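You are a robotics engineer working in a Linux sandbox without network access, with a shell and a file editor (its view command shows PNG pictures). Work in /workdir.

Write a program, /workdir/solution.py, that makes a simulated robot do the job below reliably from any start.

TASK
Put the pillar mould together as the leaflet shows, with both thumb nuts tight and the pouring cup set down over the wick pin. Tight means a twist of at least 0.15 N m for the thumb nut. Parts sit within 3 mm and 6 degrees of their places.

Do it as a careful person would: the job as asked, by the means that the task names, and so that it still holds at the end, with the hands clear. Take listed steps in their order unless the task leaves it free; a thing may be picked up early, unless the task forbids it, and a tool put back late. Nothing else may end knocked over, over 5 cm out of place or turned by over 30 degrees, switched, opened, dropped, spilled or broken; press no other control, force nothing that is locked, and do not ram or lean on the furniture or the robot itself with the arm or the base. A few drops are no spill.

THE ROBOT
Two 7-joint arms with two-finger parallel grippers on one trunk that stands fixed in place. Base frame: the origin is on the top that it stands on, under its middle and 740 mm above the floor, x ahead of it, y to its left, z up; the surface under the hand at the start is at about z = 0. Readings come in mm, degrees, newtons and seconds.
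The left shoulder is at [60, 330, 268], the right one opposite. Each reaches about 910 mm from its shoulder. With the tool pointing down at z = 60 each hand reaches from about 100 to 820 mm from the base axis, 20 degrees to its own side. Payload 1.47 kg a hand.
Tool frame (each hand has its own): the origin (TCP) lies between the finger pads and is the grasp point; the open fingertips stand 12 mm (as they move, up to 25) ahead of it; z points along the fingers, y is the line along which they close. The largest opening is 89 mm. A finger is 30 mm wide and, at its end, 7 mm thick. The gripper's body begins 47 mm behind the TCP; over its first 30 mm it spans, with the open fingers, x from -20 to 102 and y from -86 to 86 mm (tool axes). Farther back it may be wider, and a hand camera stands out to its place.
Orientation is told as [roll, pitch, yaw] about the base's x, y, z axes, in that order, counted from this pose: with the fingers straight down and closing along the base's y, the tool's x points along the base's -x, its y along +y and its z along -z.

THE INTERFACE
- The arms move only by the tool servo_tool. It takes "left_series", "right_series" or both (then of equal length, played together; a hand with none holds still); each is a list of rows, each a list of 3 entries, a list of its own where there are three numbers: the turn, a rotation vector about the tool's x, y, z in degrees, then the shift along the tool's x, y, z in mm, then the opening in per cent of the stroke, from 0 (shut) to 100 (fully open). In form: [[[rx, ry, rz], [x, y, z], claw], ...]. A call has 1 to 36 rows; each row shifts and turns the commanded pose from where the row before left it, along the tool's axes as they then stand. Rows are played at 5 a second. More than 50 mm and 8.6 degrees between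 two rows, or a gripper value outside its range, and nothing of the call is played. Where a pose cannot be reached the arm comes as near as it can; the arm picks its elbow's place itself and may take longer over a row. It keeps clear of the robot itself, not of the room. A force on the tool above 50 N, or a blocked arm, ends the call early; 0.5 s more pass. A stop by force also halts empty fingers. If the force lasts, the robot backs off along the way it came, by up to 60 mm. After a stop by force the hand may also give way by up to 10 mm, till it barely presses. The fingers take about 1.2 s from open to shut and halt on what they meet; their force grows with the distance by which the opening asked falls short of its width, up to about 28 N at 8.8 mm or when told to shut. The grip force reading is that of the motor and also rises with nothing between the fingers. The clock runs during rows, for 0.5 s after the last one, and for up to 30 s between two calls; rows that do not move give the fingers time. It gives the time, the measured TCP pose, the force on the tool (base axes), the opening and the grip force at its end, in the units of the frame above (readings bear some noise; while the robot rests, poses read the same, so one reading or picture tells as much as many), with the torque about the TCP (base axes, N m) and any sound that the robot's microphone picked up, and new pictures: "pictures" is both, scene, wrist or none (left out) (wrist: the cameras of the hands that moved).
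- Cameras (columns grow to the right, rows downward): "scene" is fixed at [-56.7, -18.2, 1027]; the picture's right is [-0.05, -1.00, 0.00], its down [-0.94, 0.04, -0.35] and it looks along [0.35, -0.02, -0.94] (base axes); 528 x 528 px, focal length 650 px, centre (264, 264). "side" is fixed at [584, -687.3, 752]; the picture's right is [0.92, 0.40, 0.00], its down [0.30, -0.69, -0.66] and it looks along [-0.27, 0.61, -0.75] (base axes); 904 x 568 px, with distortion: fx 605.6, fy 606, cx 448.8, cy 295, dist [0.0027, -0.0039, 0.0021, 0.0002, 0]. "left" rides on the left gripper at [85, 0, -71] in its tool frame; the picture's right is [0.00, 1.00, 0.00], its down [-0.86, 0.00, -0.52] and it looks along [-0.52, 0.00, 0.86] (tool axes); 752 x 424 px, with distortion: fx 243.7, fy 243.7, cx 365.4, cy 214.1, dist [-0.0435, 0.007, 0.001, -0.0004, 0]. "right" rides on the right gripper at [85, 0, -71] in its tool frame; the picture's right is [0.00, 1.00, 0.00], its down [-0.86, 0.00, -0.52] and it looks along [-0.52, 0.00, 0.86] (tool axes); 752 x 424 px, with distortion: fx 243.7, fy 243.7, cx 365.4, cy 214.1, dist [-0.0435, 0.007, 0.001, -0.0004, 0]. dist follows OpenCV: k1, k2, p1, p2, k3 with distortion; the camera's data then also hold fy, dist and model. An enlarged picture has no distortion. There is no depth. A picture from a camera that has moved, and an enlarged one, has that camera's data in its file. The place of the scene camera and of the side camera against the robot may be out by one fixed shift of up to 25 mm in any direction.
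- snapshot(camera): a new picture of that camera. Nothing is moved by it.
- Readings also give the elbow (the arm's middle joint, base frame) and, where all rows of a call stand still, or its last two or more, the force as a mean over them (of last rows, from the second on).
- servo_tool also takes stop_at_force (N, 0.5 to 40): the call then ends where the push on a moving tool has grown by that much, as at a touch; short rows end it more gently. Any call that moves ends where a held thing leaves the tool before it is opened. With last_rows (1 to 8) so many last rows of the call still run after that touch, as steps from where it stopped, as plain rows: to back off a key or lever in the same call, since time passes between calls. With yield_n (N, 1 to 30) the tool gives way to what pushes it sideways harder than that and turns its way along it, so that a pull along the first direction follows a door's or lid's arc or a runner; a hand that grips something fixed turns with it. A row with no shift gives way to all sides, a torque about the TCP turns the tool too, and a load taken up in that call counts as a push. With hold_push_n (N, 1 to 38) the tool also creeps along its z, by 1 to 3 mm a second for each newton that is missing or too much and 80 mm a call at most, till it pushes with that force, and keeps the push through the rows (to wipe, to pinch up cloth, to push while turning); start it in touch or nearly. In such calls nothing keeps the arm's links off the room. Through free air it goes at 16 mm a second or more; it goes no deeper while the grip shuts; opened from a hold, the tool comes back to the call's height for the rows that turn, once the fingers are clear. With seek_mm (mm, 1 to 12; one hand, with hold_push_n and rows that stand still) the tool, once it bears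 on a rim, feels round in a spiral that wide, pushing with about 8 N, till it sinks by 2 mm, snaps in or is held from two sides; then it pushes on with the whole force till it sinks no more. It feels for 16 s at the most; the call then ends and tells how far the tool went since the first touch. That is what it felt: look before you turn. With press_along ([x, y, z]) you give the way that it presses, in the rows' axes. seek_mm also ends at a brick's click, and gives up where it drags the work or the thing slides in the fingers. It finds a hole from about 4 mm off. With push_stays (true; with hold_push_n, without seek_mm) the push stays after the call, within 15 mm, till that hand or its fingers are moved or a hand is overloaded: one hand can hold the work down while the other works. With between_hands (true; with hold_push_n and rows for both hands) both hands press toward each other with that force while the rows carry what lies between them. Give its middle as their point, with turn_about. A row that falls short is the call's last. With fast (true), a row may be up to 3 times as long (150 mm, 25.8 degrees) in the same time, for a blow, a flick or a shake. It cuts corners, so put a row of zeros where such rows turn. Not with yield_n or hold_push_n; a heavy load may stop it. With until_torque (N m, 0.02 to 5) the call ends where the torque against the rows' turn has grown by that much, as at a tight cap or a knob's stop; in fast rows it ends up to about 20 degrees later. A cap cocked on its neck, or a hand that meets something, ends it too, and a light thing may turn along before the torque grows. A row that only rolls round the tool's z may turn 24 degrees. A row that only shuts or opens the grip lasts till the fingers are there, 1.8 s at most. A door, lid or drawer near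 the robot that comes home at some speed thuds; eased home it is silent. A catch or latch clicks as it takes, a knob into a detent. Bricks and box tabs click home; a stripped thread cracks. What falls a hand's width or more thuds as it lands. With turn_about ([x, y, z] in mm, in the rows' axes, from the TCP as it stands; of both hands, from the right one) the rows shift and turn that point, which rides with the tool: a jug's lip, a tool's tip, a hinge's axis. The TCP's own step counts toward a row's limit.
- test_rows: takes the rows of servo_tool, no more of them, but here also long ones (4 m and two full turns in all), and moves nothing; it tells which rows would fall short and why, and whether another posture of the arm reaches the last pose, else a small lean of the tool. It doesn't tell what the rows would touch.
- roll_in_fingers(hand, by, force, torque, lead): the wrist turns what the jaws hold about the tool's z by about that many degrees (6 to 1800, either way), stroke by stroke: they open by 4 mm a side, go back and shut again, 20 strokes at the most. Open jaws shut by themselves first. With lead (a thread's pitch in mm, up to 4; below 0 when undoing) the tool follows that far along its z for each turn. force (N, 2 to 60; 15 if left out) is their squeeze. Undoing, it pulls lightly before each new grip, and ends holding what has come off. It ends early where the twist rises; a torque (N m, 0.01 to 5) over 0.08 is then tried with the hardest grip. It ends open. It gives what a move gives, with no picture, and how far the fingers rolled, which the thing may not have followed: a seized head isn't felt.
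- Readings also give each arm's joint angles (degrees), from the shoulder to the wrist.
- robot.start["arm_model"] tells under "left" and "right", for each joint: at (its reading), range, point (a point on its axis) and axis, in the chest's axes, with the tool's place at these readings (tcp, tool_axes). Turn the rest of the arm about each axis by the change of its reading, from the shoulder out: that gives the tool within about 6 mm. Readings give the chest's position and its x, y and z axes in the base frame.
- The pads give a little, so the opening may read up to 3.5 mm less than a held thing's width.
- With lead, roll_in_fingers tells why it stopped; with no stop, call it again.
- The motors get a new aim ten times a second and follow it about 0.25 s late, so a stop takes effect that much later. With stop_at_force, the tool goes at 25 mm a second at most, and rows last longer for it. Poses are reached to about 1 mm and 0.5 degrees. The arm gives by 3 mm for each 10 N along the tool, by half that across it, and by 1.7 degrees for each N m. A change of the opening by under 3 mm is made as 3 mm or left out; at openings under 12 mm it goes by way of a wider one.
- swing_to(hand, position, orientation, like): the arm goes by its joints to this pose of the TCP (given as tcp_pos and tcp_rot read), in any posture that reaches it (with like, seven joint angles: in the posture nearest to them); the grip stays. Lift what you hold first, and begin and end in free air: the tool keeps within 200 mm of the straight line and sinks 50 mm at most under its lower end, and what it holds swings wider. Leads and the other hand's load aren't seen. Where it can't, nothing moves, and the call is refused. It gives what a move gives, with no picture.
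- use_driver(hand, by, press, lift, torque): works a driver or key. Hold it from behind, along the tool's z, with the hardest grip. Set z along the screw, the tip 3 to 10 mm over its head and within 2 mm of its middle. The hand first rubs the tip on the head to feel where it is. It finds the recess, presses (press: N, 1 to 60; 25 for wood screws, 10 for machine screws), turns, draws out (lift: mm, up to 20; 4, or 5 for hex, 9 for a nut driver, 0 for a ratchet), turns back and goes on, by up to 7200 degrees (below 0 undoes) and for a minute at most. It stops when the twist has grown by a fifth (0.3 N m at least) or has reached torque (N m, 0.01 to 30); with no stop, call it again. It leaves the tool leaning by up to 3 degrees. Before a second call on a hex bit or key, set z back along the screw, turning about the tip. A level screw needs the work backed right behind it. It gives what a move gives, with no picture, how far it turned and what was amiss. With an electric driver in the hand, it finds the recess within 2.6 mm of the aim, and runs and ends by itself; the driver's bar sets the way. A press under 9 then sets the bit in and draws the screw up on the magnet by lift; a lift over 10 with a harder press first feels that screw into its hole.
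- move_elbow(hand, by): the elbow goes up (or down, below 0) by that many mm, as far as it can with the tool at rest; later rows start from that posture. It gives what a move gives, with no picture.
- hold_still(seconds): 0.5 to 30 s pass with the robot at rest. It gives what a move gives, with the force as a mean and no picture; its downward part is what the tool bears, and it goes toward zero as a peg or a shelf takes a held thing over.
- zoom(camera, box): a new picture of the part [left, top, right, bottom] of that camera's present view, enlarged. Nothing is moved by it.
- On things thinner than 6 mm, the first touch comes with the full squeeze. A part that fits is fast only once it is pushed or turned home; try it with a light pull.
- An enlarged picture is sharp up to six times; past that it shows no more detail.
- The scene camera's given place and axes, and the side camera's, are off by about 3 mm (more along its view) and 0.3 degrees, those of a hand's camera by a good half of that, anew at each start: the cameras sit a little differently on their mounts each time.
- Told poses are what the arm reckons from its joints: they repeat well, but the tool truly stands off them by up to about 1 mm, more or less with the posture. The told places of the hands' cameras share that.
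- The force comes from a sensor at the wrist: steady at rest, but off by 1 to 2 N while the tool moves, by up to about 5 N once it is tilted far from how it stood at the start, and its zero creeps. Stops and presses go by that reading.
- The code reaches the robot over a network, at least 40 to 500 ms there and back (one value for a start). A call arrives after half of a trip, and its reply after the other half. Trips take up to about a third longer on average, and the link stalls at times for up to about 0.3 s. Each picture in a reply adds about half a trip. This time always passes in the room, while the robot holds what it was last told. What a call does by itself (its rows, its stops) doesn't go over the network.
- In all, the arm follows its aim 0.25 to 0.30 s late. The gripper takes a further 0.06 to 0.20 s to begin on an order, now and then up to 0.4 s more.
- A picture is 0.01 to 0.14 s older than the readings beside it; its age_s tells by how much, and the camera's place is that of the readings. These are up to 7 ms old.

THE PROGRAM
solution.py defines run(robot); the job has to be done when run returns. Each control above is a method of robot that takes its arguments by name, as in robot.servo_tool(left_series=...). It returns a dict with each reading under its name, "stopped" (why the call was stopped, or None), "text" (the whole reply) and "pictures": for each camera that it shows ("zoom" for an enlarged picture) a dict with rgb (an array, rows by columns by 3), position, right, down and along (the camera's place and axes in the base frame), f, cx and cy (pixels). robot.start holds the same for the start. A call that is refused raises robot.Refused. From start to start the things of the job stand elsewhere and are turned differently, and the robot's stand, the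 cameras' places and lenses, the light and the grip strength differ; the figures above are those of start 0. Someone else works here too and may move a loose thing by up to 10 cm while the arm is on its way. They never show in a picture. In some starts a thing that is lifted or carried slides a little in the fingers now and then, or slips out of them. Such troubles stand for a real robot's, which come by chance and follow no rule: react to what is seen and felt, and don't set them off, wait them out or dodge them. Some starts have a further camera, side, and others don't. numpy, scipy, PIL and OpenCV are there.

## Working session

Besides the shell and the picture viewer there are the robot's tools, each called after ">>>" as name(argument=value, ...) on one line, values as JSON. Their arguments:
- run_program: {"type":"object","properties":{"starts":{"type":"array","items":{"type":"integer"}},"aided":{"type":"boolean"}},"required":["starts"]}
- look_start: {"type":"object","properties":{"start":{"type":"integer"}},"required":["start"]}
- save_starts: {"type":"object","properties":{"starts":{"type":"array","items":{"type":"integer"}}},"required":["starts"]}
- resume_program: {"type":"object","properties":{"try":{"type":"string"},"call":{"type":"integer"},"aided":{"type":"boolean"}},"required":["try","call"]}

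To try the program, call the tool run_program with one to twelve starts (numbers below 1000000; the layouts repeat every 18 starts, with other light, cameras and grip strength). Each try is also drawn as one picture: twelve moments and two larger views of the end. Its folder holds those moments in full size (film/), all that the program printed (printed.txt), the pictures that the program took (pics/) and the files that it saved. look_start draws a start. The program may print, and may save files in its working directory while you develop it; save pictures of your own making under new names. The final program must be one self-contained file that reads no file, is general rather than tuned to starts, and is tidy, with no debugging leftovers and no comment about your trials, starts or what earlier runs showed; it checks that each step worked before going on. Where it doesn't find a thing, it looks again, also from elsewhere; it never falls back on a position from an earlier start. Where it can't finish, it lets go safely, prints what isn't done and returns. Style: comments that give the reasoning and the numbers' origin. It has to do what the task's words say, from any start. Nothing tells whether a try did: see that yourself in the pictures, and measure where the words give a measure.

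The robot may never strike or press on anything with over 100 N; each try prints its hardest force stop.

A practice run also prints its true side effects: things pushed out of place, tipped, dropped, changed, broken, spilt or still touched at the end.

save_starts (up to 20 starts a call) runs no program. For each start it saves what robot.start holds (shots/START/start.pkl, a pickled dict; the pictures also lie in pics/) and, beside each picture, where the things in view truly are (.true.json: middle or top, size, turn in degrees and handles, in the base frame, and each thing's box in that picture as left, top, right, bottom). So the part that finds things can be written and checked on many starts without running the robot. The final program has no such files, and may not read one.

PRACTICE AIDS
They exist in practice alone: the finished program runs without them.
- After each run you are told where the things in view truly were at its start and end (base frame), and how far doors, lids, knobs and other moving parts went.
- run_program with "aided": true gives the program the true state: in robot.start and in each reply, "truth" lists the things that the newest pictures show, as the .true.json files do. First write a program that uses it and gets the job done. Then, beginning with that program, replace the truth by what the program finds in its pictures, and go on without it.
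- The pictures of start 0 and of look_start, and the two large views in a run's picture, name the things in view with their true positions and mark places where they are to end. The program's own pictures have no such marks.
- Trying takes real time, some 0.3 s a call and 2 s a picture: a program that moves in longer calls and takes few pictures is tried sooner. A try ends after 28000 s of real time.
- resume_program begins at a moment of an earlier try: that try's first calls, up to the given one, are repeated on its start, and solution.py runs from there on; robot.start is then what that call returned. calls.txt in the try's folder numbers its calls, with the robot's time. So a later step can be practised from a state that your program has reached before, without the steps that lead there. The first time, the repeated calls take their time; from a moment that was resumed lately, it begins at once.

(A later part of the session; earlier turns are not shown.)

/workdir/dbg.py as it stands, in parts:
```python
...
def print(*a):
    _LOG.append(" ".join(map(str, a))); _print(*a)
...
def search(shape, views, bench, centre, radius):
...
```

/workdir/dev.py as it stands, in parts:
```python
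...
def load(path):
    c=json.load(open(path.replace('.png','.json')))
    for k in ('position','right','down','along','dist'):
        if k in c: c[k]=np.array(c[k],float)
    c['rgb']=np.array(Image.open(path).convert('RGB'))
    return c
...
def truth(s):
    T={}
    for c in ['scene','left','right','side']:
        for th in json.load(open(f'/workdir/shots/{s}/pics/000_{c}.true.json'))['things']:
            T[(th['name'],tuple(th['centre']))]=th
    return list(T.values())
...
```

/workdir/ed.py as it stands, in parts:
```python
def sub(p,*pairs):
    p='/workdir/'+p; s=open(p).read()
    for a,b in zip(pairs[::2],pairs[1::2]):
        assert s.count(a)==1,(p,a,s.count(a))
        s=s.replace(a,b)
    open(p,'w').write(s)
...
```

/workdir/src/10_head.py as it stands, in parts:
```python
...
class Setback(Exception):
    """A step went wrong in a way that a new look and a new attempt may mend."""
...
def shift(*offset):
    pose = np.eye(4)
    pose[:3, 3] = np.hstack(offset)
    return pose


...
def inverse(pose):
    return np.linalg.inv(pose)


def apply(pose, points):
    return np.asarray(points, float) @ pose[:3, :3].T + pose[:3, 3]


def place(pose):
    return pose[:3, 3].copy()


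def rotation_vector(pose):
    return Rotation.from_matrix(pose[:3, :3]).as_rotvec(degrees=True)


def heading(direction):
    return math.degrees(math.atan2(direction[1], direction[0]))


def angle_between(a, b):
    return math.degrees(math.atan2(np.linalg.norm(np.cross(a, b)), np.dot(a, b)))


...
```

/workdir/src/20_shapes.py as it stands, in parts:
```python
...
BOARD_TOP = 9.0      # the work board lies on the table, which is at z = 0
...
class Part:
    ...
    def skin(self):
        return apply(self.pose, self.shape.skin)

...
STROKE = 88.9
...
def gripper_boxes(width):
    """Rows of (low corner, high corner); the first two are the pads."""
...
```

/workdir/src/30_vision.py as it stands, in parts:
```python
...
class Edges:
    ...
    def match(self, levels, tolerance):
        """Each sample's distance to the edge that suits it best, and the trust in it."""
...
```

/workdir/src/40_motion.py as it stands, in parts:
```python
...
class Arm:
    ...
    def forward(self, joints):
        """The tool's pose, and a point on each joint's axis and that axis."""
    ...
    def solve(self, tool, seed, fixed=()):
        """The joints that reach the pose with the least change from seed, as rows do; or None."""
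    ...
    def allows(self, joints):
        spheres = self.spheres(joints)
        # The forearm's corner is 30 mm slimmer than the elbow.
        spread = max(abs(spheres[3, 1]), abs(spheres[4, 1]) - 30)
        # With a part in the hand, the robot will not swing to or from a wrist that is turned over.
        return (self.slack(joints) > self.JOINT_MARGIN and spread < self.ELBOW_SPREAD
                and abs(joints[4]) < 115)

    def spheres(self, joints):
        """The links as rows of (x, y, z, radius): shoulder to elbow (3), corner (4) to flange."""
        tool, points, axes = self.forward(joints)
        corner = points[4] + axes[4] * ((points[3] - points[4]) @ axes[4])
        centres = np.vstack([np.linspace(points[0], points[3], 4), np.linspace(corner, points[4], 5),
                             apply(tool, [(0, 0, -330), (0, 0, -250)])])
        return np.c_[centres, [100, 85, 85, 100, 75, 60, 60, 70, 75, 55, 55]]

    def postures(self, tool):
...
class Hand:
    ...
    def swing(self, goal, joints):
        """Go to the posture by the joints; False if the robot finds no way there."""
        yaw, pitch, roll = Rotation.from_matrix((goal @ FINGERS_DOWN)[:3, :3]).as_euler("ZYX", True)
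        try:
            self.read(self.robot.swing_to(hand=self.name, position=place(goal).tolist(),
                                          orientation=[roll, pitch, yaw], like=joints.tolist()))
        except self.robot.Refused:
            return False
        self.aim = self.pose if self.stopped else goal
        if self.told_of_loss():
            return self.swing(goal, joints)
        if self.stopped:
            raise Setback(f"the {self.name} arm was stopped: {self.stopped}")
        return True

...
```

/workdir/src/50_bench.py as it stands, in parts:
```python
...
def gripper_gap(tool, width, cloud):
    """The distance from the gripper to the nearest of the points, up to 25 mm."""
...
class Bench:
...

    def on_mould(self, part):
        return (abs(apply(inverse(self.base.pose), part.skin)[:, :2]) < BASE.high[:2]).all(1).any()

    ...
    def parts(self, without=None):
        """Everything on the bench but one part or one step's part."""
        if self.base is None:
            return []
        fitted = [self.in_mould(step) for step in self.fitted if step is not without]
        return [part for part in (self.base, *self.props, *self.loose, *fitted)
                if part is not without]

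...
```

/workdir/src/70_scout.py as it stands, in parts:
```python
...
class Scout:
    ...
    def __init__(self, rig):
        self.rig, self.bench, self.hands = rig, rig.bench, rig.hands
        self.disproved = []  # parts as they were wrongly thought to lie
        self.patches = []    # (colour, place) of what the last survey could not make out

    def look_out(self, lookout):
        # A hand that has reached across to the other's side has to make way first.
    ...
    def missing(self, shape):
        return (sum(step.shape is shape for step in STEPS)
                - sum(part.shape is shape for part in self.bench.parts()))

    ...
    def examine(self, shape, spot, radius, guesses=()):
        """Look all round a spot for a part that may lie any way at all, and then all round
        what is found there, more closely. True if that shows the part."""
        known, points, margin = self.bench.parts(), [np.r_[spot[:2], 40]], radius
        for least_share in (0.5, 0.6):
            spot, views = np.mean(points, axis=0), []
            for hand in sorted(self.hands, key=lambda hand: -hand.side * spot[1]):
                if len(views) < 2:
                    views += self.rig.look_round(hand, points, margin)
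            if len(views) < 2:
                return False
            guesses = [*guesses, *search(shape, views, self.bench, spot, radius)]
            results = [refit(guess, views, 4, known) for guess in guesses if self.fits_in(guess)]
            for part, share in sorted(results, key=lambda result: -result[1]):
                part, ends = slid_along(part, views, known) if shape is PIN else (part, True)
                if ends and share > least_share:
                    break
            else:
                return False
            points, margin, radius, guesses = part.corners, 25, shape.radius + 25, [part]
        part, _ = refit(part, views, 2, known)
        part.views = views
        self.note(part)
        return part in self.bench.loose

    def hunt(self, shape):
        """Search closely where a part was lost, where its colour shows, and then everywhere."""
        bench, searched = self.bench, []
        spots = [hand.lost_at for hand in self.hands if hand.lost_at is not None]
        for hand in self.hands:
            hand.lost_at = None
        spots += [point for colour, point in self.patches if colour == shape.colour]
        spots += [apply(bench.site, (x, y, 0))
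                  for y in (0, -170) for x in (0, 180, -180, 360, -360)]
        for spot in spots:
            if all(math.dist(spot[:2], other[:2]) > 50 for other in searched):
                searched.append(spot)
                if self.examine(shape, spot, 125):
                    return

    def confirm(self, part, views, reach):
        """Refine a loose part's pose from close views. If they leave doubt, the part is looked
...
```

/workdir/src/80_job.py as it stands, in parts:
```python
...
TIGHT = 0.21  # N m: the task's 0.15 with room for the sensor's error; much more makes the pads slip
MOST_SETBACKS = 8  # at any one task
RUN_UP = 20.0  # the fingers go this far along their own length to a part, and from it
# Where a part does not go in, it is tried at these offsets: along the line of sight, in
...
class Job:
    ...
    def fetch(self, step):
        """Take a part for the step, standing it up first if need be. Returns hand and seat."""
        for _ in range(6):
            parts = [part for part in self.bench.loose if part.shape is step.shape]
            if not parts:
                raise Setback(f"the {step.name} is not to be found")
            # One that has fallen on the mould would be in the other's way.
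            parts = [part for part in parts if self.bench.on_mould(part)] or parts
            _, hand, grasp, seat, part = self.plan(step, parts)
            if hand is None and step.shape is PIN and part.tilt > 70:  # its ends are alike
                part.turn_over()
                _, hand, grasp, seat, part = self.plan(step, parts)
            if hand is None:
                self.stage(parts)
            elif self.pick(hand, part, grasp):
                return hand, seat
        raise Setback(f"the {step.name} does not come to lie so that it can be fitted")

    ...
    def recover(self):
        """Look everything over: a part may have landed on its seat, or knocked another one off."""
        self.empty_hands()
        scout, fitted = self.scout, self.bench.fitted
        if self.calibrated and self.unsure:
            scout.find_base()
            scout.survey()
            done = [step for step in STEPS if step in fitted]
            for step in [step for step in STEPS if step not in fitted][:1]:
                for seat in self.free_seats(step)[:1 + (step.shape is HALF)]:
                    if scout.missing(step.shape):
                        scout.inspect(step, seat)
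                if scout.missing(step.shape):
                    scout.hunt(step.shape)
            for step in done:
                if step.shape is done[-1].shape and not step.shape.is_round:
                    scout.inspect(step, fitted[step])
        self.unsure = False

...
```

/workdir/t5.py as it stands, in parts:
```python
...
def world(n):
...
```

```bash
cd /workdir; sed -n '505,516p;526,540p' runs/023_start28/log.txt | cut -c1-200; echo; sed -n '150,180p' runs/023_start26/log.txt | cut -c1-220; cat t5.py
```

```text
#548 t909 feel<release R (494.2,-323.7,64.2) (0.0,-29.7,165.0) F(-0.3,-0.1,-0.1) Tz-0.02 w35.6 stop=8
#549 t911 move<rise R (493.4,-323.3,196.5) (0.0,-29.6,165.0) F(-0.6,-0.2,-0.5) Tz-0.04 w35.6
   STAGING thumb nut (462.85,-314.89,21.47) yaw 75.00 tilt 90.00 -> right w25.4 c3.3 thumb nut (462.85,-314.89,18.67) yaw 0.00 tilt 0.00 cpu 1
#550 t914 swing<swing_clear_of_things R (462.5,-314.6,194.9) (0.0,-0.1,-179.8) F(0.2,0.4,-0.1) Tz0.01 w35.6 q[0, -10, 2, 134, 0, 57, 2]
   fit143 review<confirm thumb nut (461.23,-314.03,22.18) yaw 72.81 tilt 90.02 share 0.87 moved (-1.6,0.9,0.7) (-0.0,-0.0,-2.2)
#553 t919 swing<swing_clear_of_things R (442.6,-308.3,195.7) (-0.2,45.2,162.9) F(0.6,1.3,-0.2) Tz-0.14 w35.6 q[33, -14, 2, 156, 98, -34, -58]
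#554 test_rows every row is in reach
#555 t920 set_opening<pick R (442.8,-308.4,195.6) (-0.2,45.2,162.9) F(0.6,1.4,-0.2) Tz-0.16 w35.6
#556 t926 feel<pick R (429.0,-304.1,74.3) (-0.1,45.1,162.9) F(0.7,1.3,-0.1) Tz-0.16 w35.6 stop=4
   fit144 review<confirm thumb nut (460.94,-314.35,21.52) yaw 75.19 tilt 89.79 share 0.93 moved (-0.3,-0.3,-0.7) (0.1,0.2,2.5)
#559 t929 move<pick R (428.4,-305.6,73.7) (-0.1,44.8,165.2) F(0.4,1.0,0.8) Tz-0.11 w35.6
#560 t930 feel<pick R (428.1,-305.7,52.6) (0.0,44.8,165.4) F(0.4,1.6,-0.1) Tz-0.16 w35.6 stop=4
#565 t940 move<swing_over R (440.8,-309.4,201.8) (0.0,44.8,165.4) F(0.4,1.3,-0.6) Tz-0.14 w25.7
#566 test_rows every row is in reach
#567 t948 feel<set_down R (439.9,-309.0,38.3) (-0.1,44.8,165.4) F(0.4,1.7,0.8) Tz-0.15 w25.7 stop=3 TOUCH
#568 t950 set_opening<release R (439.9,-309.0,38.2) (-0.1,44.8,165.4) F(0.7,1.5,-0.2) Tz-0.16 w35.6
#569 t952 feel<release R (419.7,-303.8,59.5) (-0.1,44.9,165.4) F(0.0,1.1,-0.1) Tz-0.13 w35.6 stop=8
#570 t954 move<rise R (419.7,-303.9,195.5) (-0.2,44.9,165.5) F(0.5,1.5,-0.1) Tz-0.16 w35.6
#571 t957 swing<swing_clear_of_things R (399.5,-220.3,330.4) (0.0,0.2,180.0) F(-0.1,0.2,-0.1) Tz-0.01 w35.6 q[17, -24, 1, 123, 0, 80, 18]
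#572 t959 set_opening<look_out R (399.6,-220.1,330.2) (0.1,0.2,180.0) F(-0.1,0.2,-0.1) Tz-0.01 w88.7
#573 t960 swing<swing_clear_of_things L (399.5,219.9,330.0) (-0.2,-0.1,-179.9) F(-0.7,0.4,0.1) Tz0.03 w88.7 q[17, -24, 1, 123, 0, 80, 18]
   fit145 find_base<recover mould base (362.93,30.91,68.96) yaw -90.07 tilt 0.07 share 0.93 moved (-0.9,0.8,-0.5) (-0.0,-0.1,-0.1)
   fit146 review<recognise pouring cup (382.90,303.48,24.97) yaw -0.04 tilt 0.14 share 0.99 moved (0.2,0.2,0.2) (-0.1,-0.1,-0.0)
   NOTED recognise<survey pouring cup (382.90,303.48,24.97) yaw -0.04 tilt 0.14 truth [([382.0, 303.0, 25.0], -100.0, 0)]
   fit147 review<recognise thumb nut (244.60,-30.33,23.96) yaw 0.00 tilt 179.98 share 0.86 moved (0.1,0.4,0.1) (0.0,0.0,0.0)
   NOTED recognise<survey thumb nut (244.60,-30.33,23.96) yaw 0.00 tilt 179.98 truth [([460.0, -314.0, 22.0], -105.0, 90), ([239.0, -27.0, 16.0], -113.0, 180)]
   fit148 review<recognise thumb nut (459.81,-313.24,21.71) yaw 74.59 tilt 89.85 share 0.83 moved (-1.1,1.1,0.2) (0.0,0.1,-0.6)

#162 t219 swing<swing_clear_of_things L (440.2,400.2,400.4) (0.0,0.2,180.0) F(0.3,-0.2,0.0) Tz0.0 w59.9 q[-8, -16, -2, 105, 0, 91, -10]
#163 t222 swing<swing_clear_of_things R (199.7,15.5,194.9) (-0.1,0.1,0.0) F(0.4,-0.5,0.4) Tz0.0 w88.3 q[66, -16, 2, 139, 1, 57, -112]
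   fit49 review<confirm mould half (199.22,15.78,37.44) yaw -131.65 tilt 90.27 share 0.57 moved (-0.9,1.3,0.4) (0.2,-0.2,-0.9)
   fit50 review<confirm mould half (197.98,14.82,37.44) yaw -141.50 tilt 94.39 share 0.96 moved (-2.2,0.3,0.4) (0.1,0.0,-0.0)
#166 t226 swing<swing_clear_of_things R (400.3,-219.6,330.3) (0.0,0.0,-179.9) F(0.2,-0.1,0.4) Tz0.0 w88.3 q[18, -24, 0, 123, 0, 80, 18]
#167 t230 swing<swing_clear_of_things R (175.3,-2.7,192.0) (0.0,64.5,-141.7) F(-2.7,1.0,1.3) Tz-0.31 w88.3 q[127, 4, -9, 167, 84, -62, -10]
#168 test_rows every row is in reach
#169 t233 set_opening<pick R (175.4,-3.5,191.9) (0.0,64.5,-141.8) F(-2.6,0.9,1.3) Tz-0.3 w32.1
#170 t237 feel<pick R (160.8,-15.1,103.8) (-0.1,64.5,-141.8) F(-2.7,0.6,1.2) Tz-0.27 w32.1 stop=4
   fit51 review<confirm mould half (198.57,15.12,36.93) yaw -132.26 tilt 90.74 share 0.59 moved (0.6,0.3,-0.5) (0.6,-0.5,-0.4)
   fit52 review<confirm mould half (198.21,14.88,37.24) yaw -140.60 tilt 94.30 share 0.97 moved (0.2,0.1,-0.2) (-0.0,0.1,0.1)
#173 t239 move<pick R (161.0,-15.2,103.8) (0.0,64.5,-141.8) F(-2.9,0.5,1.1) Tz-0.27 w32.1
#174 t242 feel<pick R (160.8,-14.8,64.6) (0.0,64.5,-141.8) F(-2.4,0.7,1.4) Tz-0.26 w32.1 stop=4
#175 t243 feel<pick R (175.1,-3.2,55.9) (0.0,64.6,-141.8) F(-2.6,1.2,1.6) Tz-0.32 w32.1 stop=4
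#176 t245 set_opening<pick R (174.8,-2.9,56.0) (-0.3,64.4,-142.0) F(-2.5,1.5,2.2) Tz-0.29 w20.5
#177 t247 feel<pick R (174.7,-3.7,86.0) (-0.1,64.4,-141.8) F(-2.4,1.0,0.4) Tz-0.29 w20.5 stop=15
#178 t248 move<rise R (174.9,-4.6,218.0) (-0.2,64.4,-142.0) F(-2.4,1.0,0.7) Tz-0.3 w20.5
   REFUSED swing_to swing<swing_clear_of_things (400,-220,330) (0,0,-180) (18,-24,0,123,-0,80,18) it found no way there; nothing moved
   REFUSED swing_to swing<swing_clear_of_things (400,-220,330) (0,0,-180) (-1,-25,15,123,6,81,12) it found no way there; nothing moved
   REFUSED swing_to swing<swing_clear_of_things (400,-220,330) (0,0,-180) (37,-25,-15,123,-6,81,24) it found no way there; nothing moved
Setback while trying to fit the second mould half: the right arm finds no way to a pose.
#179 t250 swing<swing_clear_of_things R (174.7,-3.3,217.5) (-0.2,64.4,-141.9) F(-2.2,0.9,0.5) Tz-0.26 w20.5 q[127, -3, -9, 166, 88, -63, -19]
#180 test_rows every row is in reach
#181 t257 feel<set_down R (175.1,-2.8,55.8) (-0.3,64.5,-142.1) F(-2.1,1.3,1.9) Tz-0.27 w20.5 stop=3 TOUCH
#182 t259 set_opening<release R (175.1,-2.8,55.8) (-0.3,64.5,-142.1) F(-2.3,0.9,1.7) Tz-0.26 w32.1
#183 t260 feel<release R (160.9,-14.3,64.7) (-0.4,64.5,-142.1) F(-2.1,0.9,1.5) Tz-0.26 w32.1 stop=8 ["right hand out of reach, approached as far as the arm can: row 3 (row 3: the arm would meet the robot's body; short by
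Setback while trying to fit the second mould half: the right arm fell short of a pose.
#184 t262 move<rise R (161.3,-14.7,191.7) (-0.3,64.3,-141.9) F(-2.3,0.6,1.1) Tz-0.24 w32.1
#185 t266 swing<swing_clear_of_things R (400.3,-220.7,330.2) (-0.1,-0.1,-179.9) F(-0.2,0.2,0.2) Tz0.0 w32.1 q[18, -24, 0, 123, 0, 80, 18]
#186 t266 swing<swing_clear_of_things R (400.2,-219.9,330.3) (0.0,-0.1,-179.8) F(-0.1,0.2,0.4) Tz0.0 w32.1 q[18, -24, 0, 123, 0, 80, 18]
#187 t268 set_opening<look_out R (400.2,-220.0,330.2) (0.0,-0.1,-179.8) F(-0.1,0.1,0.3) Tz0.0 w88.8
from vt import *
class Fake:
    def __init__(s,n): s.start=dev.start(n)
def world(n):
    job=Job(Fake(n)); b=job.bench; T=dev.truth(n)
    for t in T:
        if t['name']=='mould base': b.set_base(Part(BASE,shift(*t['centre'][:2],9)@turn(Z,t['yaw']))); b.props=[Part(STAND,b.site@shift(-150,50,0))]
    seen=[]
    for t in T:
        sh=SH.get(t['name'])
        if sh is None or sh is BASE: continue
        p=resting(sh,turn(Z,t['yaw']+(180 if sh is HALF and 0 else 0))@turn(X,t['tilt']),t['centre'],t['foot_top_z'][0] if t['tilt']!=55 else 0)
        b.loose.append(p)
    return job
def gdesc(h,tool): return f"{h.name[0]} at {place(tool).round()} lean {angle_between(tool[:3,2],-Z):.0f} x{heading(tool[:3,0]):.0f}"
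if __name__=='__main__':
  for n in map(int,sys.argv[1:]):
    job=world(n); b=job.bench; print('start',n,place(b.base.pose))
    for step in STEPS:
        t=time.process_time()
        for k in range(4):
            parts=[p for p in b.loose if p.shape is step.shape]
            c,h,g,seat,p=job.plan(step,parts)
            if h: break
            p=min(parts,key=lambda p:p.tilt); plan=Planner(b,p).staging(job.hands,p)
            if not plan: print('   NO STAGING',desc(p)); break
            h2,g2,goal=plan; pose=goal.pose
            print(f"   stage {desc(p)}: w{g2.width} c{g2.cost:.1f} {gdesc(h2,p.pose@g2.pose)} -> {gdesc(h2,pose@g2.pose)} tilt {Part(p.shape,pose).tilt:.0f} cpu {time.process_time()-t:.1f}")
            p.pose=settled(goal).pose
        if not h: print('   FAIL',step.name); b.loose.remove(p); b.fitted[step]=job.free_seats(step)[0]; continue
        if c>12 or time.process_time()-t>3: print(f"  {step.name} cost {c:.1f} gc {g.cost} {gdesc(h,p.pose@g.pose)} -> {gdesc(h,b.base.pose@seat@g.pose)} cpu {time.process_time()-t:.1f}")
        b.loose.remove(p); b.fitted[step]=seat if step.shape is not NUT else shift(0,0,-6.5)@seat
```

```bash
cd /workdir; cat > t12.py <<'E'
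from t5 import *
import glob,re
job=world(0); H={h.name[0].upper():h for h in job.hands}
print(H['R'].arm.range.tolist())
def metrics(h,a,b):
    A,B=h.arm.forward(a)[0],h.arm.forward(b)[0]; dev=sink=rot=tilt=0
    tw=rotation_vector(inverse(A)@B)
    for s in np.linspace(0,1,21):
        T=h.arm.forward(a+(b-a)*s)[0]; p=place(T); d=place(B)-place(A)
        u=np.clip((p-place(A))@d/max(d@d,1e-6),0,1)
        dev=max(dev,np.linalg.norm(p-place(A)-u*d)); sink=max(sink,min(A[2,3],B[2,3])-p[2])
        tilt=max(tilt,angle_between(T[:3,2],-Z)-max(angle_between(A[:3,2],-Z),angle_between(B[:3,2],-Z)))
    return dev,sink,tilt
rows=[]
for f in sorted(glob.glob('runs/0[12]*/log.txt')):
    last={};load={'R':False,'L':False};cur=None
    for l in open(f):
        m=re.match(r'#\d+ t\d+ (\S+) ([RL]) ',l)
        if m:
            cur=m[2]
            if m[1].startswith('feel<pick') and 'stop=15' in l: load[cur]=True
            if m[1].startswith(('set_opening<release','set_opening<read')): load[cur]=False
            q=re.search(r' q\[([^\]]*)\]',l)
            if q:
                q=np.array(eval(q[1]),float)
                if cur in last and 'STOP' not in l: rows.append((f[5:17],load[cur],'ok',last[cur],q,metrics(H[cur],last[cur],q)))
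                last[cur]=q
        elif 'REFUSED swing' in l:
            q=np.array(eval(re.findall(r'\([^)]*\)',l)[2]),float)
            rows.append((f[5:17],load[cur],'REF',last[cur],q,metrics(H[cur],last[cur],q)))
seen=set()
for r in rows:
    if r[2]=='REF' or r[1] and (r[5][0]>150 or r[5][1]>40 or r[5][2]>15 or min(r[3][5],r[4][5])<20 or abs(r[3][4]-r[4][4])>100):
        k=(r[2],tuple(r[3]//8),tuple(r[4]//8))
        if k not in seen: seen.add(k); print(r[0],r[1],r[2],r[3].astype(int),r[4].astype(int),np.round(r[5]))
print(len(rows),sum(r[1] for r in rows))
print('unloaded ok max',np.max([r[5] for r in rows if not r[1] and r[2]=='ok'],0))
print('loaded ok max step',np.max([abs(r[3]-r[4]) for r in rows if r[1] and r[2]=='ok'],0))
E
python3 t12.py
```

```text
[[-175.0, 175.0], [-116.0, 118.0], [-175.0, 175.0], [-3.0, 181.0], [-175.0, 175.0], [-95.0, 178.0], [-175.0, 175.0]]
013_start4/l True ok [ 29 -12   2 154  86 -21 -62] [ 28 -12   3 154  85 -21 -61] [0. 0. 0.]
013_start4/l True ok [  9 -29   1 162 -16  19  24] [ 18 -24   0 123   0  80  18] [21.  0.  0.]
020_start21/ True ok [ 57   7   2 127 -79  14 -88] [ 62 -10   3 135 -58  40  94] [12.  0.  1.]
021_start24/ True ok [ 77 -19   0 154  81  14 -96] [ 17 -24   1 123   0  80  18] [87.  0.  1.]
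021_start26/ True ok [ 16 -23   1 123   1  80  17] [ 74  -2   3 136  80   9  90] [85.  0.  1.]
021_start26/ True ok [ 70  -4   6 139  87  10 -97] [ 17 -24   0 123   0  80  18] [90.  0.  2.]
023_start26/ True REF [127   4  -9 167  84 -62 -10] [ 18 -24   0 123   0  80  18] [169.  31.   0.]
023_start26/ True REF [127   4  -9 167  84 -62 -10] [ -1 -25  15 123   6  81  12] [172.  31.   0.]
023_start26/ True REF [127   4  -9 167  84 -62 -10] [ 37 -25 -15 123  -6  81  24] [163.  29.   0.]
023_start26/ True ok [127   4  -9 167  84 -62 -10] [127  -3  -9 166  88 -63 -19] [1. 0. 0.]
023_start26/ False REF [ -9 -16  -1 105   0  91 -10] [  73   17    0  100    0   62 -107] [140.   0.   0.]
023_start26/ False REF [ 17 -24   1 123   0  80  18] [  73   17    0  100    0   62 -107] [72.  0.  0.]
023_start26/ False REF [ -1 -25  15 123   6  81  12] [  73   17    0  100    0   62 -107] [75.  0.  2.]
023_start26/ False REF [ 34 -24 -13 123  -6  81  23] [  73   17    0  100    0   62 -107] [72.  0.  1.]
023_start26/ False REF [55 35  1 73 36 98 53] [ 74  16   0 102   0  62 -86] [11.  2.  0.]
023_start26/ False REF [ 17 -24   1 123   0  80  18] [ 74  16   0 102   0  62 -86] [72.  0.  0.]
023_start26/ False REF [ -1 -25  15 123   6  81  12] [ 74  16   0 102   0  62 -86] [75.  0.  2.]
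023_start26/ False REF [ 35 -24 -13 123  -6  81  24] [ 74  16   0 102   0  62 -86] [70.  0.  2.]
023_start27/ True REF [ 18 -24   0 123   0  80  18] [ 74  21  15 107 110 -35 -84] [196.   0.  15.]
023_start27/ True REF [  0 -25  15 123   6  81  12] [ 74  21  15 107 110 -35 -84] [202.   0.  16.]
023_start27/ True REF [ 34 -24 -13 123  -6  81  23] [ 74  21  15 107 110 -35 -84] [192.   0.  15.]
023_start27/ False REF [ 18 -24   0 123   0  80  18] [ 84  13   0 115 -58  52 -70] [86.  0.  0.]
023_start27/ False REF [ -1 -24  15 123   6  81  12] [ 84  13   0 115 -58  52 -70] [86.  0.  0.]
023_start27/ False REF [ 35 -24 -13 123  -6  81  24] [ 84  13   0 115 -58  52 -70] [85.  0.  0.]
023_start27/ False REF [ 17 -24   1 123   0  80  18] [ 84  13   0 115 -58  52 110] [86.  0.  0.]
023_start27/ False REF [  0 -25  14 123   6  81  12] [ 84  13   0 115 -58  52 110] [87.  0.  0.]
023_start27/ False REF [ 35 -24 -13 123  -6  81  24] [ 84  13   0 115 -58  52 110] [85.  0.  0.]
023_start28/ True REF [ 33 -14   2 156  98 -34 -58] [-17  16   0 107  29  93  35] [168.   7.   0.]
023_start28/ True REF [ 33 -14   2 156  98 -34 -58] [ 18 -24   0 123   0  80  18] [165.   0.   5.]
023_start28/ True REF [ 33 -14   2 156  98 -34 -58] [ -1 -25  15 123   6  81  12] [161.   0.   5.]
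023_start28/ True REF [ 33 -14   2 156  98 -34 -58] [ 37 -25 -15 123  -6  81  24] [173.   0.   5.]
023_start28/ True ok [ -14  -35   13  169  -58    3 -108] [ 16 -24   1 123   0  80  17] [78.  0.  0.]
3932 439
unloaded ok max [235.56  30.58  32.05]
loaded ok max step [ 87.  73.  33. 111.  98.  83. 299.]
```

```bash
cd /workdir; cat >> t12.py <<'E'
print('loaded ok dev',np.sort([r[5][0] for r in rows if r[1] and r[2]=='ok'])[-12:].round())
def gap(h,q):
    s=h.arm.spheres(q); o=h.other.arm.spheres(h.other.parked)
    g=np.linalg.norm(s[:,None,:3]-o[:,:3],axis=2)-o[:,3]-s[:,3:]
    i=np.unravel_index(g.argmin(),g.shape)
    return round(g.min()),tuple(map(int,i)),round(gripper_gap(h.arm.forward(q)[0],STROKE,job.bench.columns[h]))
R=H['R']
for n,q in [('ref',(73,17,0,100,0,62,-107)),('ref',(74,16,0,102,0,62,-86)),('ref',(84,13,0,115,-58,52,-70)),('ref',(84,13,0,115,-58,52,110)),('edge',(79,16,0,112,-59,50,-74)),('edge',(81,16,-2,112,-59,49,106)),('ok',(79,13,0,111,-37,49,90)),('ok',(78,10,4,119,-60,51,-70)),('ok',(76,8,5,118,-39,50,-86))]:
    q=np.array(q,float); T=R.arm.forward(q)[0]
    print(n,place(T).round(),gap(R,q),[gap(R,R.arm.solve(shift(0,0,-d)@T,q)) for d in (35,70,105,150)])
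ok=sorted(((gap(R,r[4]),tuple(r[4].astype(int).tolist()),r[0]) for r in rows if r[2]=='ok' and r[4][0]>60),key=lambda x:x[0][0])
for o in ok[:14]: print(o)
E
python3 t12.py | tail -24
```

```text
loaded ok dev [ 88.  89.  90.  90.  92.  95. 102. 106. 106. 111. 128. 133.]
ref [223. 202. 201.] (77, (9, 3), 25) [(81, (10, 1), 25), (76, (10, 1), 25), (68, (10, 0), 25), (56, (10, 0), 25)]
ref [210. 195. 196.] (71, (9, 3), 18) [(73, (10, 1), 18), (69, (10, 1), 18), (60, (10, 0), 18), (49, (10, 0), 18)]
ref [242. 207. 200.] (22, (10, 1), 23) [(23, (10, 1), 22), (12, (10, 0), 23), (8, (10, 0), 23), (12, (10, 0), 23)]
ref [242. 207. 200.] (22, (10, 1), 22) [(23, (10, 1), 22), (12, (10, 0), 23), (7, (10, 0), 23), (12, (10, 0), 22)]
edge [288. 212. 195.] (23, (10, 1), 23) [(20, (10, 0), 23), (10, (10, 0), 23), (6, (10, 0), 23), (8, (9, 0), 23)]
edge [285. 216. 196.] (22, (10, 1), 23) [(19, (10, 0), 22), (9, (10, 0), 22), (5, (10, 0), 22), (9, (9, 0), 22)]
ok [248. 209. 202.] (24, (9, 2), 25) [(23, (9, 2), 25), (28, (10, 0), 24), (15, (10, 0), 24), (9, (10, 0), 24)]
ok [258. 186. 200.] (43, (10, 1), 25) [(42, (10, 0), 25), (32, (10, 0), 25), (28, (10, 0), 25), (33, (10, 0), 25)]
ok [229. 176. 196.] (44, (9, 2), 25) [(44, (9, 2), 25), (42, (10, 0), 25), (32, (10, 0), 25), (28, (10, 0), 25)]
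((5, (9, 7), 11), (72, 47, 3, 53, -3, 80, -125), '015_start3/l')
((8, (9, 7), 25), (69, 55, 2, 40, -2, 85, -19), '015_start7/l')
((9, (9, 7), 25), (70, 51, 0, 47, 0, 82, -30), '021_start29/')
((11, (9, 2), 25), (78, 8, 3, 113, -20, 83, -35), '023_start30/')
((14, (9, 6), 12), (76, 39, 1, 67, -1, 74, 57), '015_start2/l')
((14, (9, 7), 25), (69, 55, 2, 41, -2, 85, -20), '016_start0/l')
((14, (9, 7), 25), (69, 55, 2, 41, -2, 85, -20), '016_start7/l')
((14, (9, 7), 25), (70, 55, -1, 41, 1, 85, -20), '021_start25/')
((17, (9, 6), 6), (68, 40, 14, 67, -9, 74, 126), '015_start2/l')
((19, (9, 7), 25), (68, 43, 1, 60, -1, 77, 50), '015_start7/l')
((22, (9, 7), 25), (68, 42, 1, 62, -1, 76, 49), '016_start0/l')
((22, (9, 7), 25), (68, 42, 1, 62, -1, 76, 49), '016_start7/l')
((22, (9, 7), 25), (68, 43, 2, 61, -2, 76, -90), '021_start25/')
((22, (10, 1), 23), (81, 16, -2, 112, -59, 49, 106), '023_start27/')
```

```bash
cd /workdir; cat >> t12.py <<'E'
print('--- gripper to other shoulder')
def gd(h,q):
    T=h.arm.forward(q)[0]; b=gripper_boxes(STROKE); out=[]
    for p in h.other.arm.spheres(h.other.parked)[:2,:3]:
        l=apply(inverse(T),p); d=np.linalg.norm(np.maximum(b[:,0]-l,l-b[:,1]).clip(0),axis=1); out+= [round(d.min()),int(d.argmin())]
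    return out,place(T).round(),round(heading(-T[:3,0]))
for q in [(73,17,0,100,0,62,-107),(74,16,0,102,0,62,-86)]: print('ref',gd(R,np.array(q,float)))
ok=sorted(((gd(R,r[4]),r[0]) for r in rows if r[2]=='ok' and r[4][0]>55),key=lambda x:x[0][0][0])
for o in ok[:14]: print(o)
E
python3 t12.py | sed -n '/gripper to other/,$p'
```

```text
--- gripper to other shoulder
ref ([129, 13, 148, 13], array([223., 202., 201.]), 0)
ref ([105, 13, 129, 13], array([210., 195., 196.]), -20)
(([92, 9, 131, 11], array([220., 250., 196.]), -100), '011_start1/l')
(([92, 9, 131, 11], array([220., 250., 196.]), -100), '014_start1/l')
(([93, 11, 102, 11], array([208., 306., 193.]), 135), '015_start2/l')
(([97, 9, 121, 11], array([204., 232., 190.]), -151), '021_start29/')
(([98, 9, 140, 11], array([226., 248., 196.]), -101), '013_start1/l')
(([98, 13, 125, 13], array([255., 318., 200.]), 20), '015_start3/l')
(([99, 11, 109, 11], array([212., 304., 196.]), -160), '015_start2/l')
(([100, 9, 140, 11], array([229., 247., 196.]), -101), '011_start1/l')
(([108, 8, 148, 8], array([204., 197., 196.]), 61), '023_start26/')
(([109, 13, 141, 13], array([251., 244., 189.]), -42), '015_start3/l')
(([112, 12, 136, 12], array([175., 250., 196.]), 145), '013_start4/l')
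(([112, 12, 136, 12], array([175., 250., 196.]), 145), '014_start4/l')
(([113, 9, 138, 11], array([219., 224., 193.]), -150), '021_start29/')
(([115, 11, 123, 11], array([214., 246., 193.]), -167), '011_start1/l')
```

```bash
cd /workdir; cat ed.py; python3 - <<'E'
import dev
for t in dev.truth(8): print(t['name'], t['centre'], t.get('size'), t.get('yaw'), t.get('tilt'))
E
```

```text
def sub(p,*pairs):
    p='/workdir/'+p; s=open(p).read()
    for a,b in zip(pairs[::2],pairs[1::2]):
        assert s.count(a)==1,(p,a,s.count(a))
        s=s.replace(a,b)
    open(p,'w').write(s)
def between(p,a,b,new):
    """replace from the start of a up to (not including) b"""
    p='/workdir/'+p; s=open(p).read()
    assert s.count(a)==1,(p,a,s.count(a))
    i=s.index(a); j=len(s) if b is None else s.index(b,i+1)
    open(p,'w').write(s[:i]+new+s[j:])
wick pin [363.0, 180.0, 75.0] [4.0, 4.0, 125.0] -90.0 0
mould half [201.0, -57.0, 49.0] [56.0, 22.0, 80.0] -4.0 0
mould half [195.0, 63.0, 49.0] [56.0, 22.0, 80.0] 33.0 0
clamp collar [248.0, -190.0, 21.0] [136.0, 56.0, 8.0] -90.0 0
top plate [353.0, -190.0, 21.0] [136.0, 46.0, 8.0] -90.0 0
pouring cup [288.0, 286.0, 25.0] [46.0, 46.0, 31.0] 157.0 0
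thumb nut [434.0, 56.0, 16.0] [26.0, 26.0, 14.0] -137.0 0
thumb nut [449.0, -307.0, 16.0] [26.0, 26.0, 14.0] -21.0 0
mould base [313.0, 30.0, 70.0] [160.0, 90.0, 121.0] -90.0 0
pillar mould leaflet [590.0, 30.0, 133.0] [420.0, 193.0, 265.0] -90.0 0
grey work board [323.0, 30.0, 17.0] [800.0, 320.0, 33.0] -90.0 0
```

```bash
cd /workdir; cat > e.py <<'E'
from ed import *
sub('src/40_motion.py',
'''        # With a part in the hand, the robot will not swing to or from a wrist that is turned over.
''','''        # A wrist that is turned over would have to swing wide to get anywhere else.
''',
'''        return np.c_[centres, [100, 85, 85, 100, 75, 60, 60, 70, 75, 55, 55]]
''','''        # The first two include the margin that the robot keeps between one arm and the other.
        return np.c_[centres, [132, 115, 85, 100, 75, 60, 60, 70, 75, 55, 55]]
''',
'''        """Go to the posture by the joints; False if the robot finds no way there."""
''','''        """Go to the posture by the joints; False if the robot finds no way there."""
        middle = (self.joints + joints) / 2
        via = self.arm.forward(middle)[0]
        # With a load, the robot refuses an arc that bulges by more than about 140 mm.
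        if self.load and math.dist(place(via), (place(self.pose) + place(goal)) / 2) > 115:
            return self.swing(via, middle) and self.swing(goal, joints)
''')
sub('src/50_bench.py',
'''    def on_mould(self, part):''','''    def bears(self, part):
        """Whether the part rests on anything, as its picture on the leaflet does not."""
        others = np.vstack([other.skin[::2] for other in self.parts(without=part)])
        return (part.skin[:, 2].min() < BOARD_TOP + 5
                or cKDTree(others).query(part.skin)[0].min() < 5)

    def on_mould(self, part):''')
sub('src/70_scout.py',
'''                if ends and share > least_share:''','''                if ends and share > least_share and self.bench.bears(part):''',
'''                if self.examine(shape, spot, 125):
                    return
''','''                if self.examine(shape, spot, 125):
                    return
        self.vain_hunts += 1
''',
'''        self.patches = []    # (colour, place) of what the last survey could not make out
''','''        self.patches = []    # (colour, place) of what the last survey could not make out
        self.vain_hunts = 0
''')
sub('src/80_job.py',
'''MOST_SETBACKS = 8  # at any one task
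''','''MOST_SETBACKS = 16  # at any one task
MOST_HUNTS = 3  # searches of the whole bench that find nothing
''',
'''                raise Setback(f"the {step.name} is not to be found")
''','''                trouble = Setback if self.scout.vain_hunts < MOST_HUNTS else GiveUp
                raise trouble(f"the {step.name} is not to be found")
''',
'''                if scout.missing(step.shape):
                    scout.hunt(step.shape)''','''                if scout.missing(step.shape) and scout.vain_hunts < MOST_HUNTS:
                    scout.hunt(step.shape)''')
E
python3 e.py; ./build.sh dbg; (time python3 t5.py 0 1 2 3 4 5 6 7 8 > o1.txt 2>&1 &  python3 t5.py 9 10 11 12 13 14 15 16 17 > o2.txt 2>&1; wait); sleep 20; cat o1.txt o2.txt | cut -c1-200
```

```text
2502 lines
start 0 [363. -70.   9.]
start 1 [363.  30.   9.]
   stage thumb nut mid [ 540.   -253.     10.79] yaw 96.00 tilt 55.00 axis [0.81 0.09 0.57]: w25.4 c3.1 r at [ 557. -251.   33.] lean 10 x6 -> r at [ 443. -143.   43.] lean 45 x90 tilt 0 cpu 1.3
start 2 [313.  80.   9.]
   stage mould half mid [252. 414.  49.] yaw -14.00 tilt 0.00 axis [0. 0. 1.]: w22 c0.1 l at [271. 409.  78.] lean 15 x166 -> l at [433. 444.  78.] lean 15 x-90 tilt 0 cpu 1.7
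start 3 [363.  80.   9.]
   stage mould half mid [250. 321.  49.] yaw -33.00 tilt 0.00 axis [0. 0. 1.]: w22 c0.1 r at [266. 310.  78.] lean 15 x147 -> r at [ 483. -246.   78.] lean 15 x-90 tilt 0 cpu 1.1
start 4 [363.  80.   9.]
   stage mould half mid [159. 262.  11.] yaw 56.00 tilt 90.00 axis [ 0.83 -0.56  0.  ]: w50 c4.3 r at [191. 240.  27.] lean 45 x146 -> r at [271. 263.  87.] lean 45 x-135 tilt 0 cpu 1.3
start 5 [363.  80.   9.]
   stage mould half mid [240. 387.  49.] yaw -125.00 tilt 0.00 axis [0. 0. 1.]: w22 c0.1 l at [251. 403.  78.] lean 15 x55 -> l at [462. 425.  78.] lean 15 x-0 tilt 0 cpu 1.8
start 6 [ 363. -120.    9.]
start 7 [363. -70.   9.]
start 8 [313.  30.   9.]
start 9 [363.  30.   9.]
   stage mould half mid [257. 357.  49.] yaw 119.00 tilt 0.00 axis [0. 0. 1.]: w50 c0.1 l at [258. 358.  77.] lean 15 x29 -> l at [385. 375.  77.] lean 15 x-0 tilt 0 cpu 1.9
start 10 [363.  30.   9.]
   stage mould half mid [234.  50.  20.] yaw 162.00 tilt 90.00 axis [0.31 0.95 0.  ]: w50 c4.3 l at [246.  87.  36.] lean 45 x-108 -> l at [475. 267.  87.] lean 45 x45 tilt 0 cpu 0.7
start 11 [313.  30.   9.]
   stage mould half mid [193. 333.  49.] yaw -169.00 tilt 0.00 axis [0. 0. 1.]: w22 c0.6 l at [214. 337.  77.] lean 30 x11 -> l at [334. 255.  77.] lean 30 x-0 tilt 0 cpu 1.8
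   stage mould half mid [204. 236.  49.] yaw 120.00 tilt 0.00 axis [0. 0. 1.]: w22 c0.0 r at [212. 221.  78.] lean 0 x-60 -> r at [ 450. -315.   78.] lean 0 x-0 tilt 0 cpu 0.7
start 12 [363.  80.   9.]
start 13 [ 363. -120.    9.]
start 14 [313.  80.   9.]
   stage mould half mid [185. 273.  49.] yaw -46.00 tilt 0.00 axis [0. 0. 1.]: w22 c0.1 r at [198. 259.  78.] lean 15 x-46 -> r at [413. 286.  78.] lean 15 x-90 tilt 0 cpu 2.9
start 15 [313.  80.   9.]
   stage mould half mid [149.  13.  11.] yaw -15.00 tilt 90.00 axis [-0.26 -0.97  0.  ]: w56 c3.0 l at [154.  32.  33.] lean 0 x75 -> l at [427. 291.  42.] lean 0 x-45 tilt 90 cpu 1.4
   stage mould half mid [413. 305.  20.] yaw -135.00 tilt 90.00 axis [-0.71  0.71  0.  ]: w56 c4.3 l at [416. 302.  36.] lean 45 x-45 -> l at [413. 289.  45.] lean 45 x-90 tilt 0 cpu 2.5
start 16 [313. -20.   9.]
start 17 [313. -70.   9.]
real	0m28.197s
user	0m28.021s
sys	0m0.104s
```

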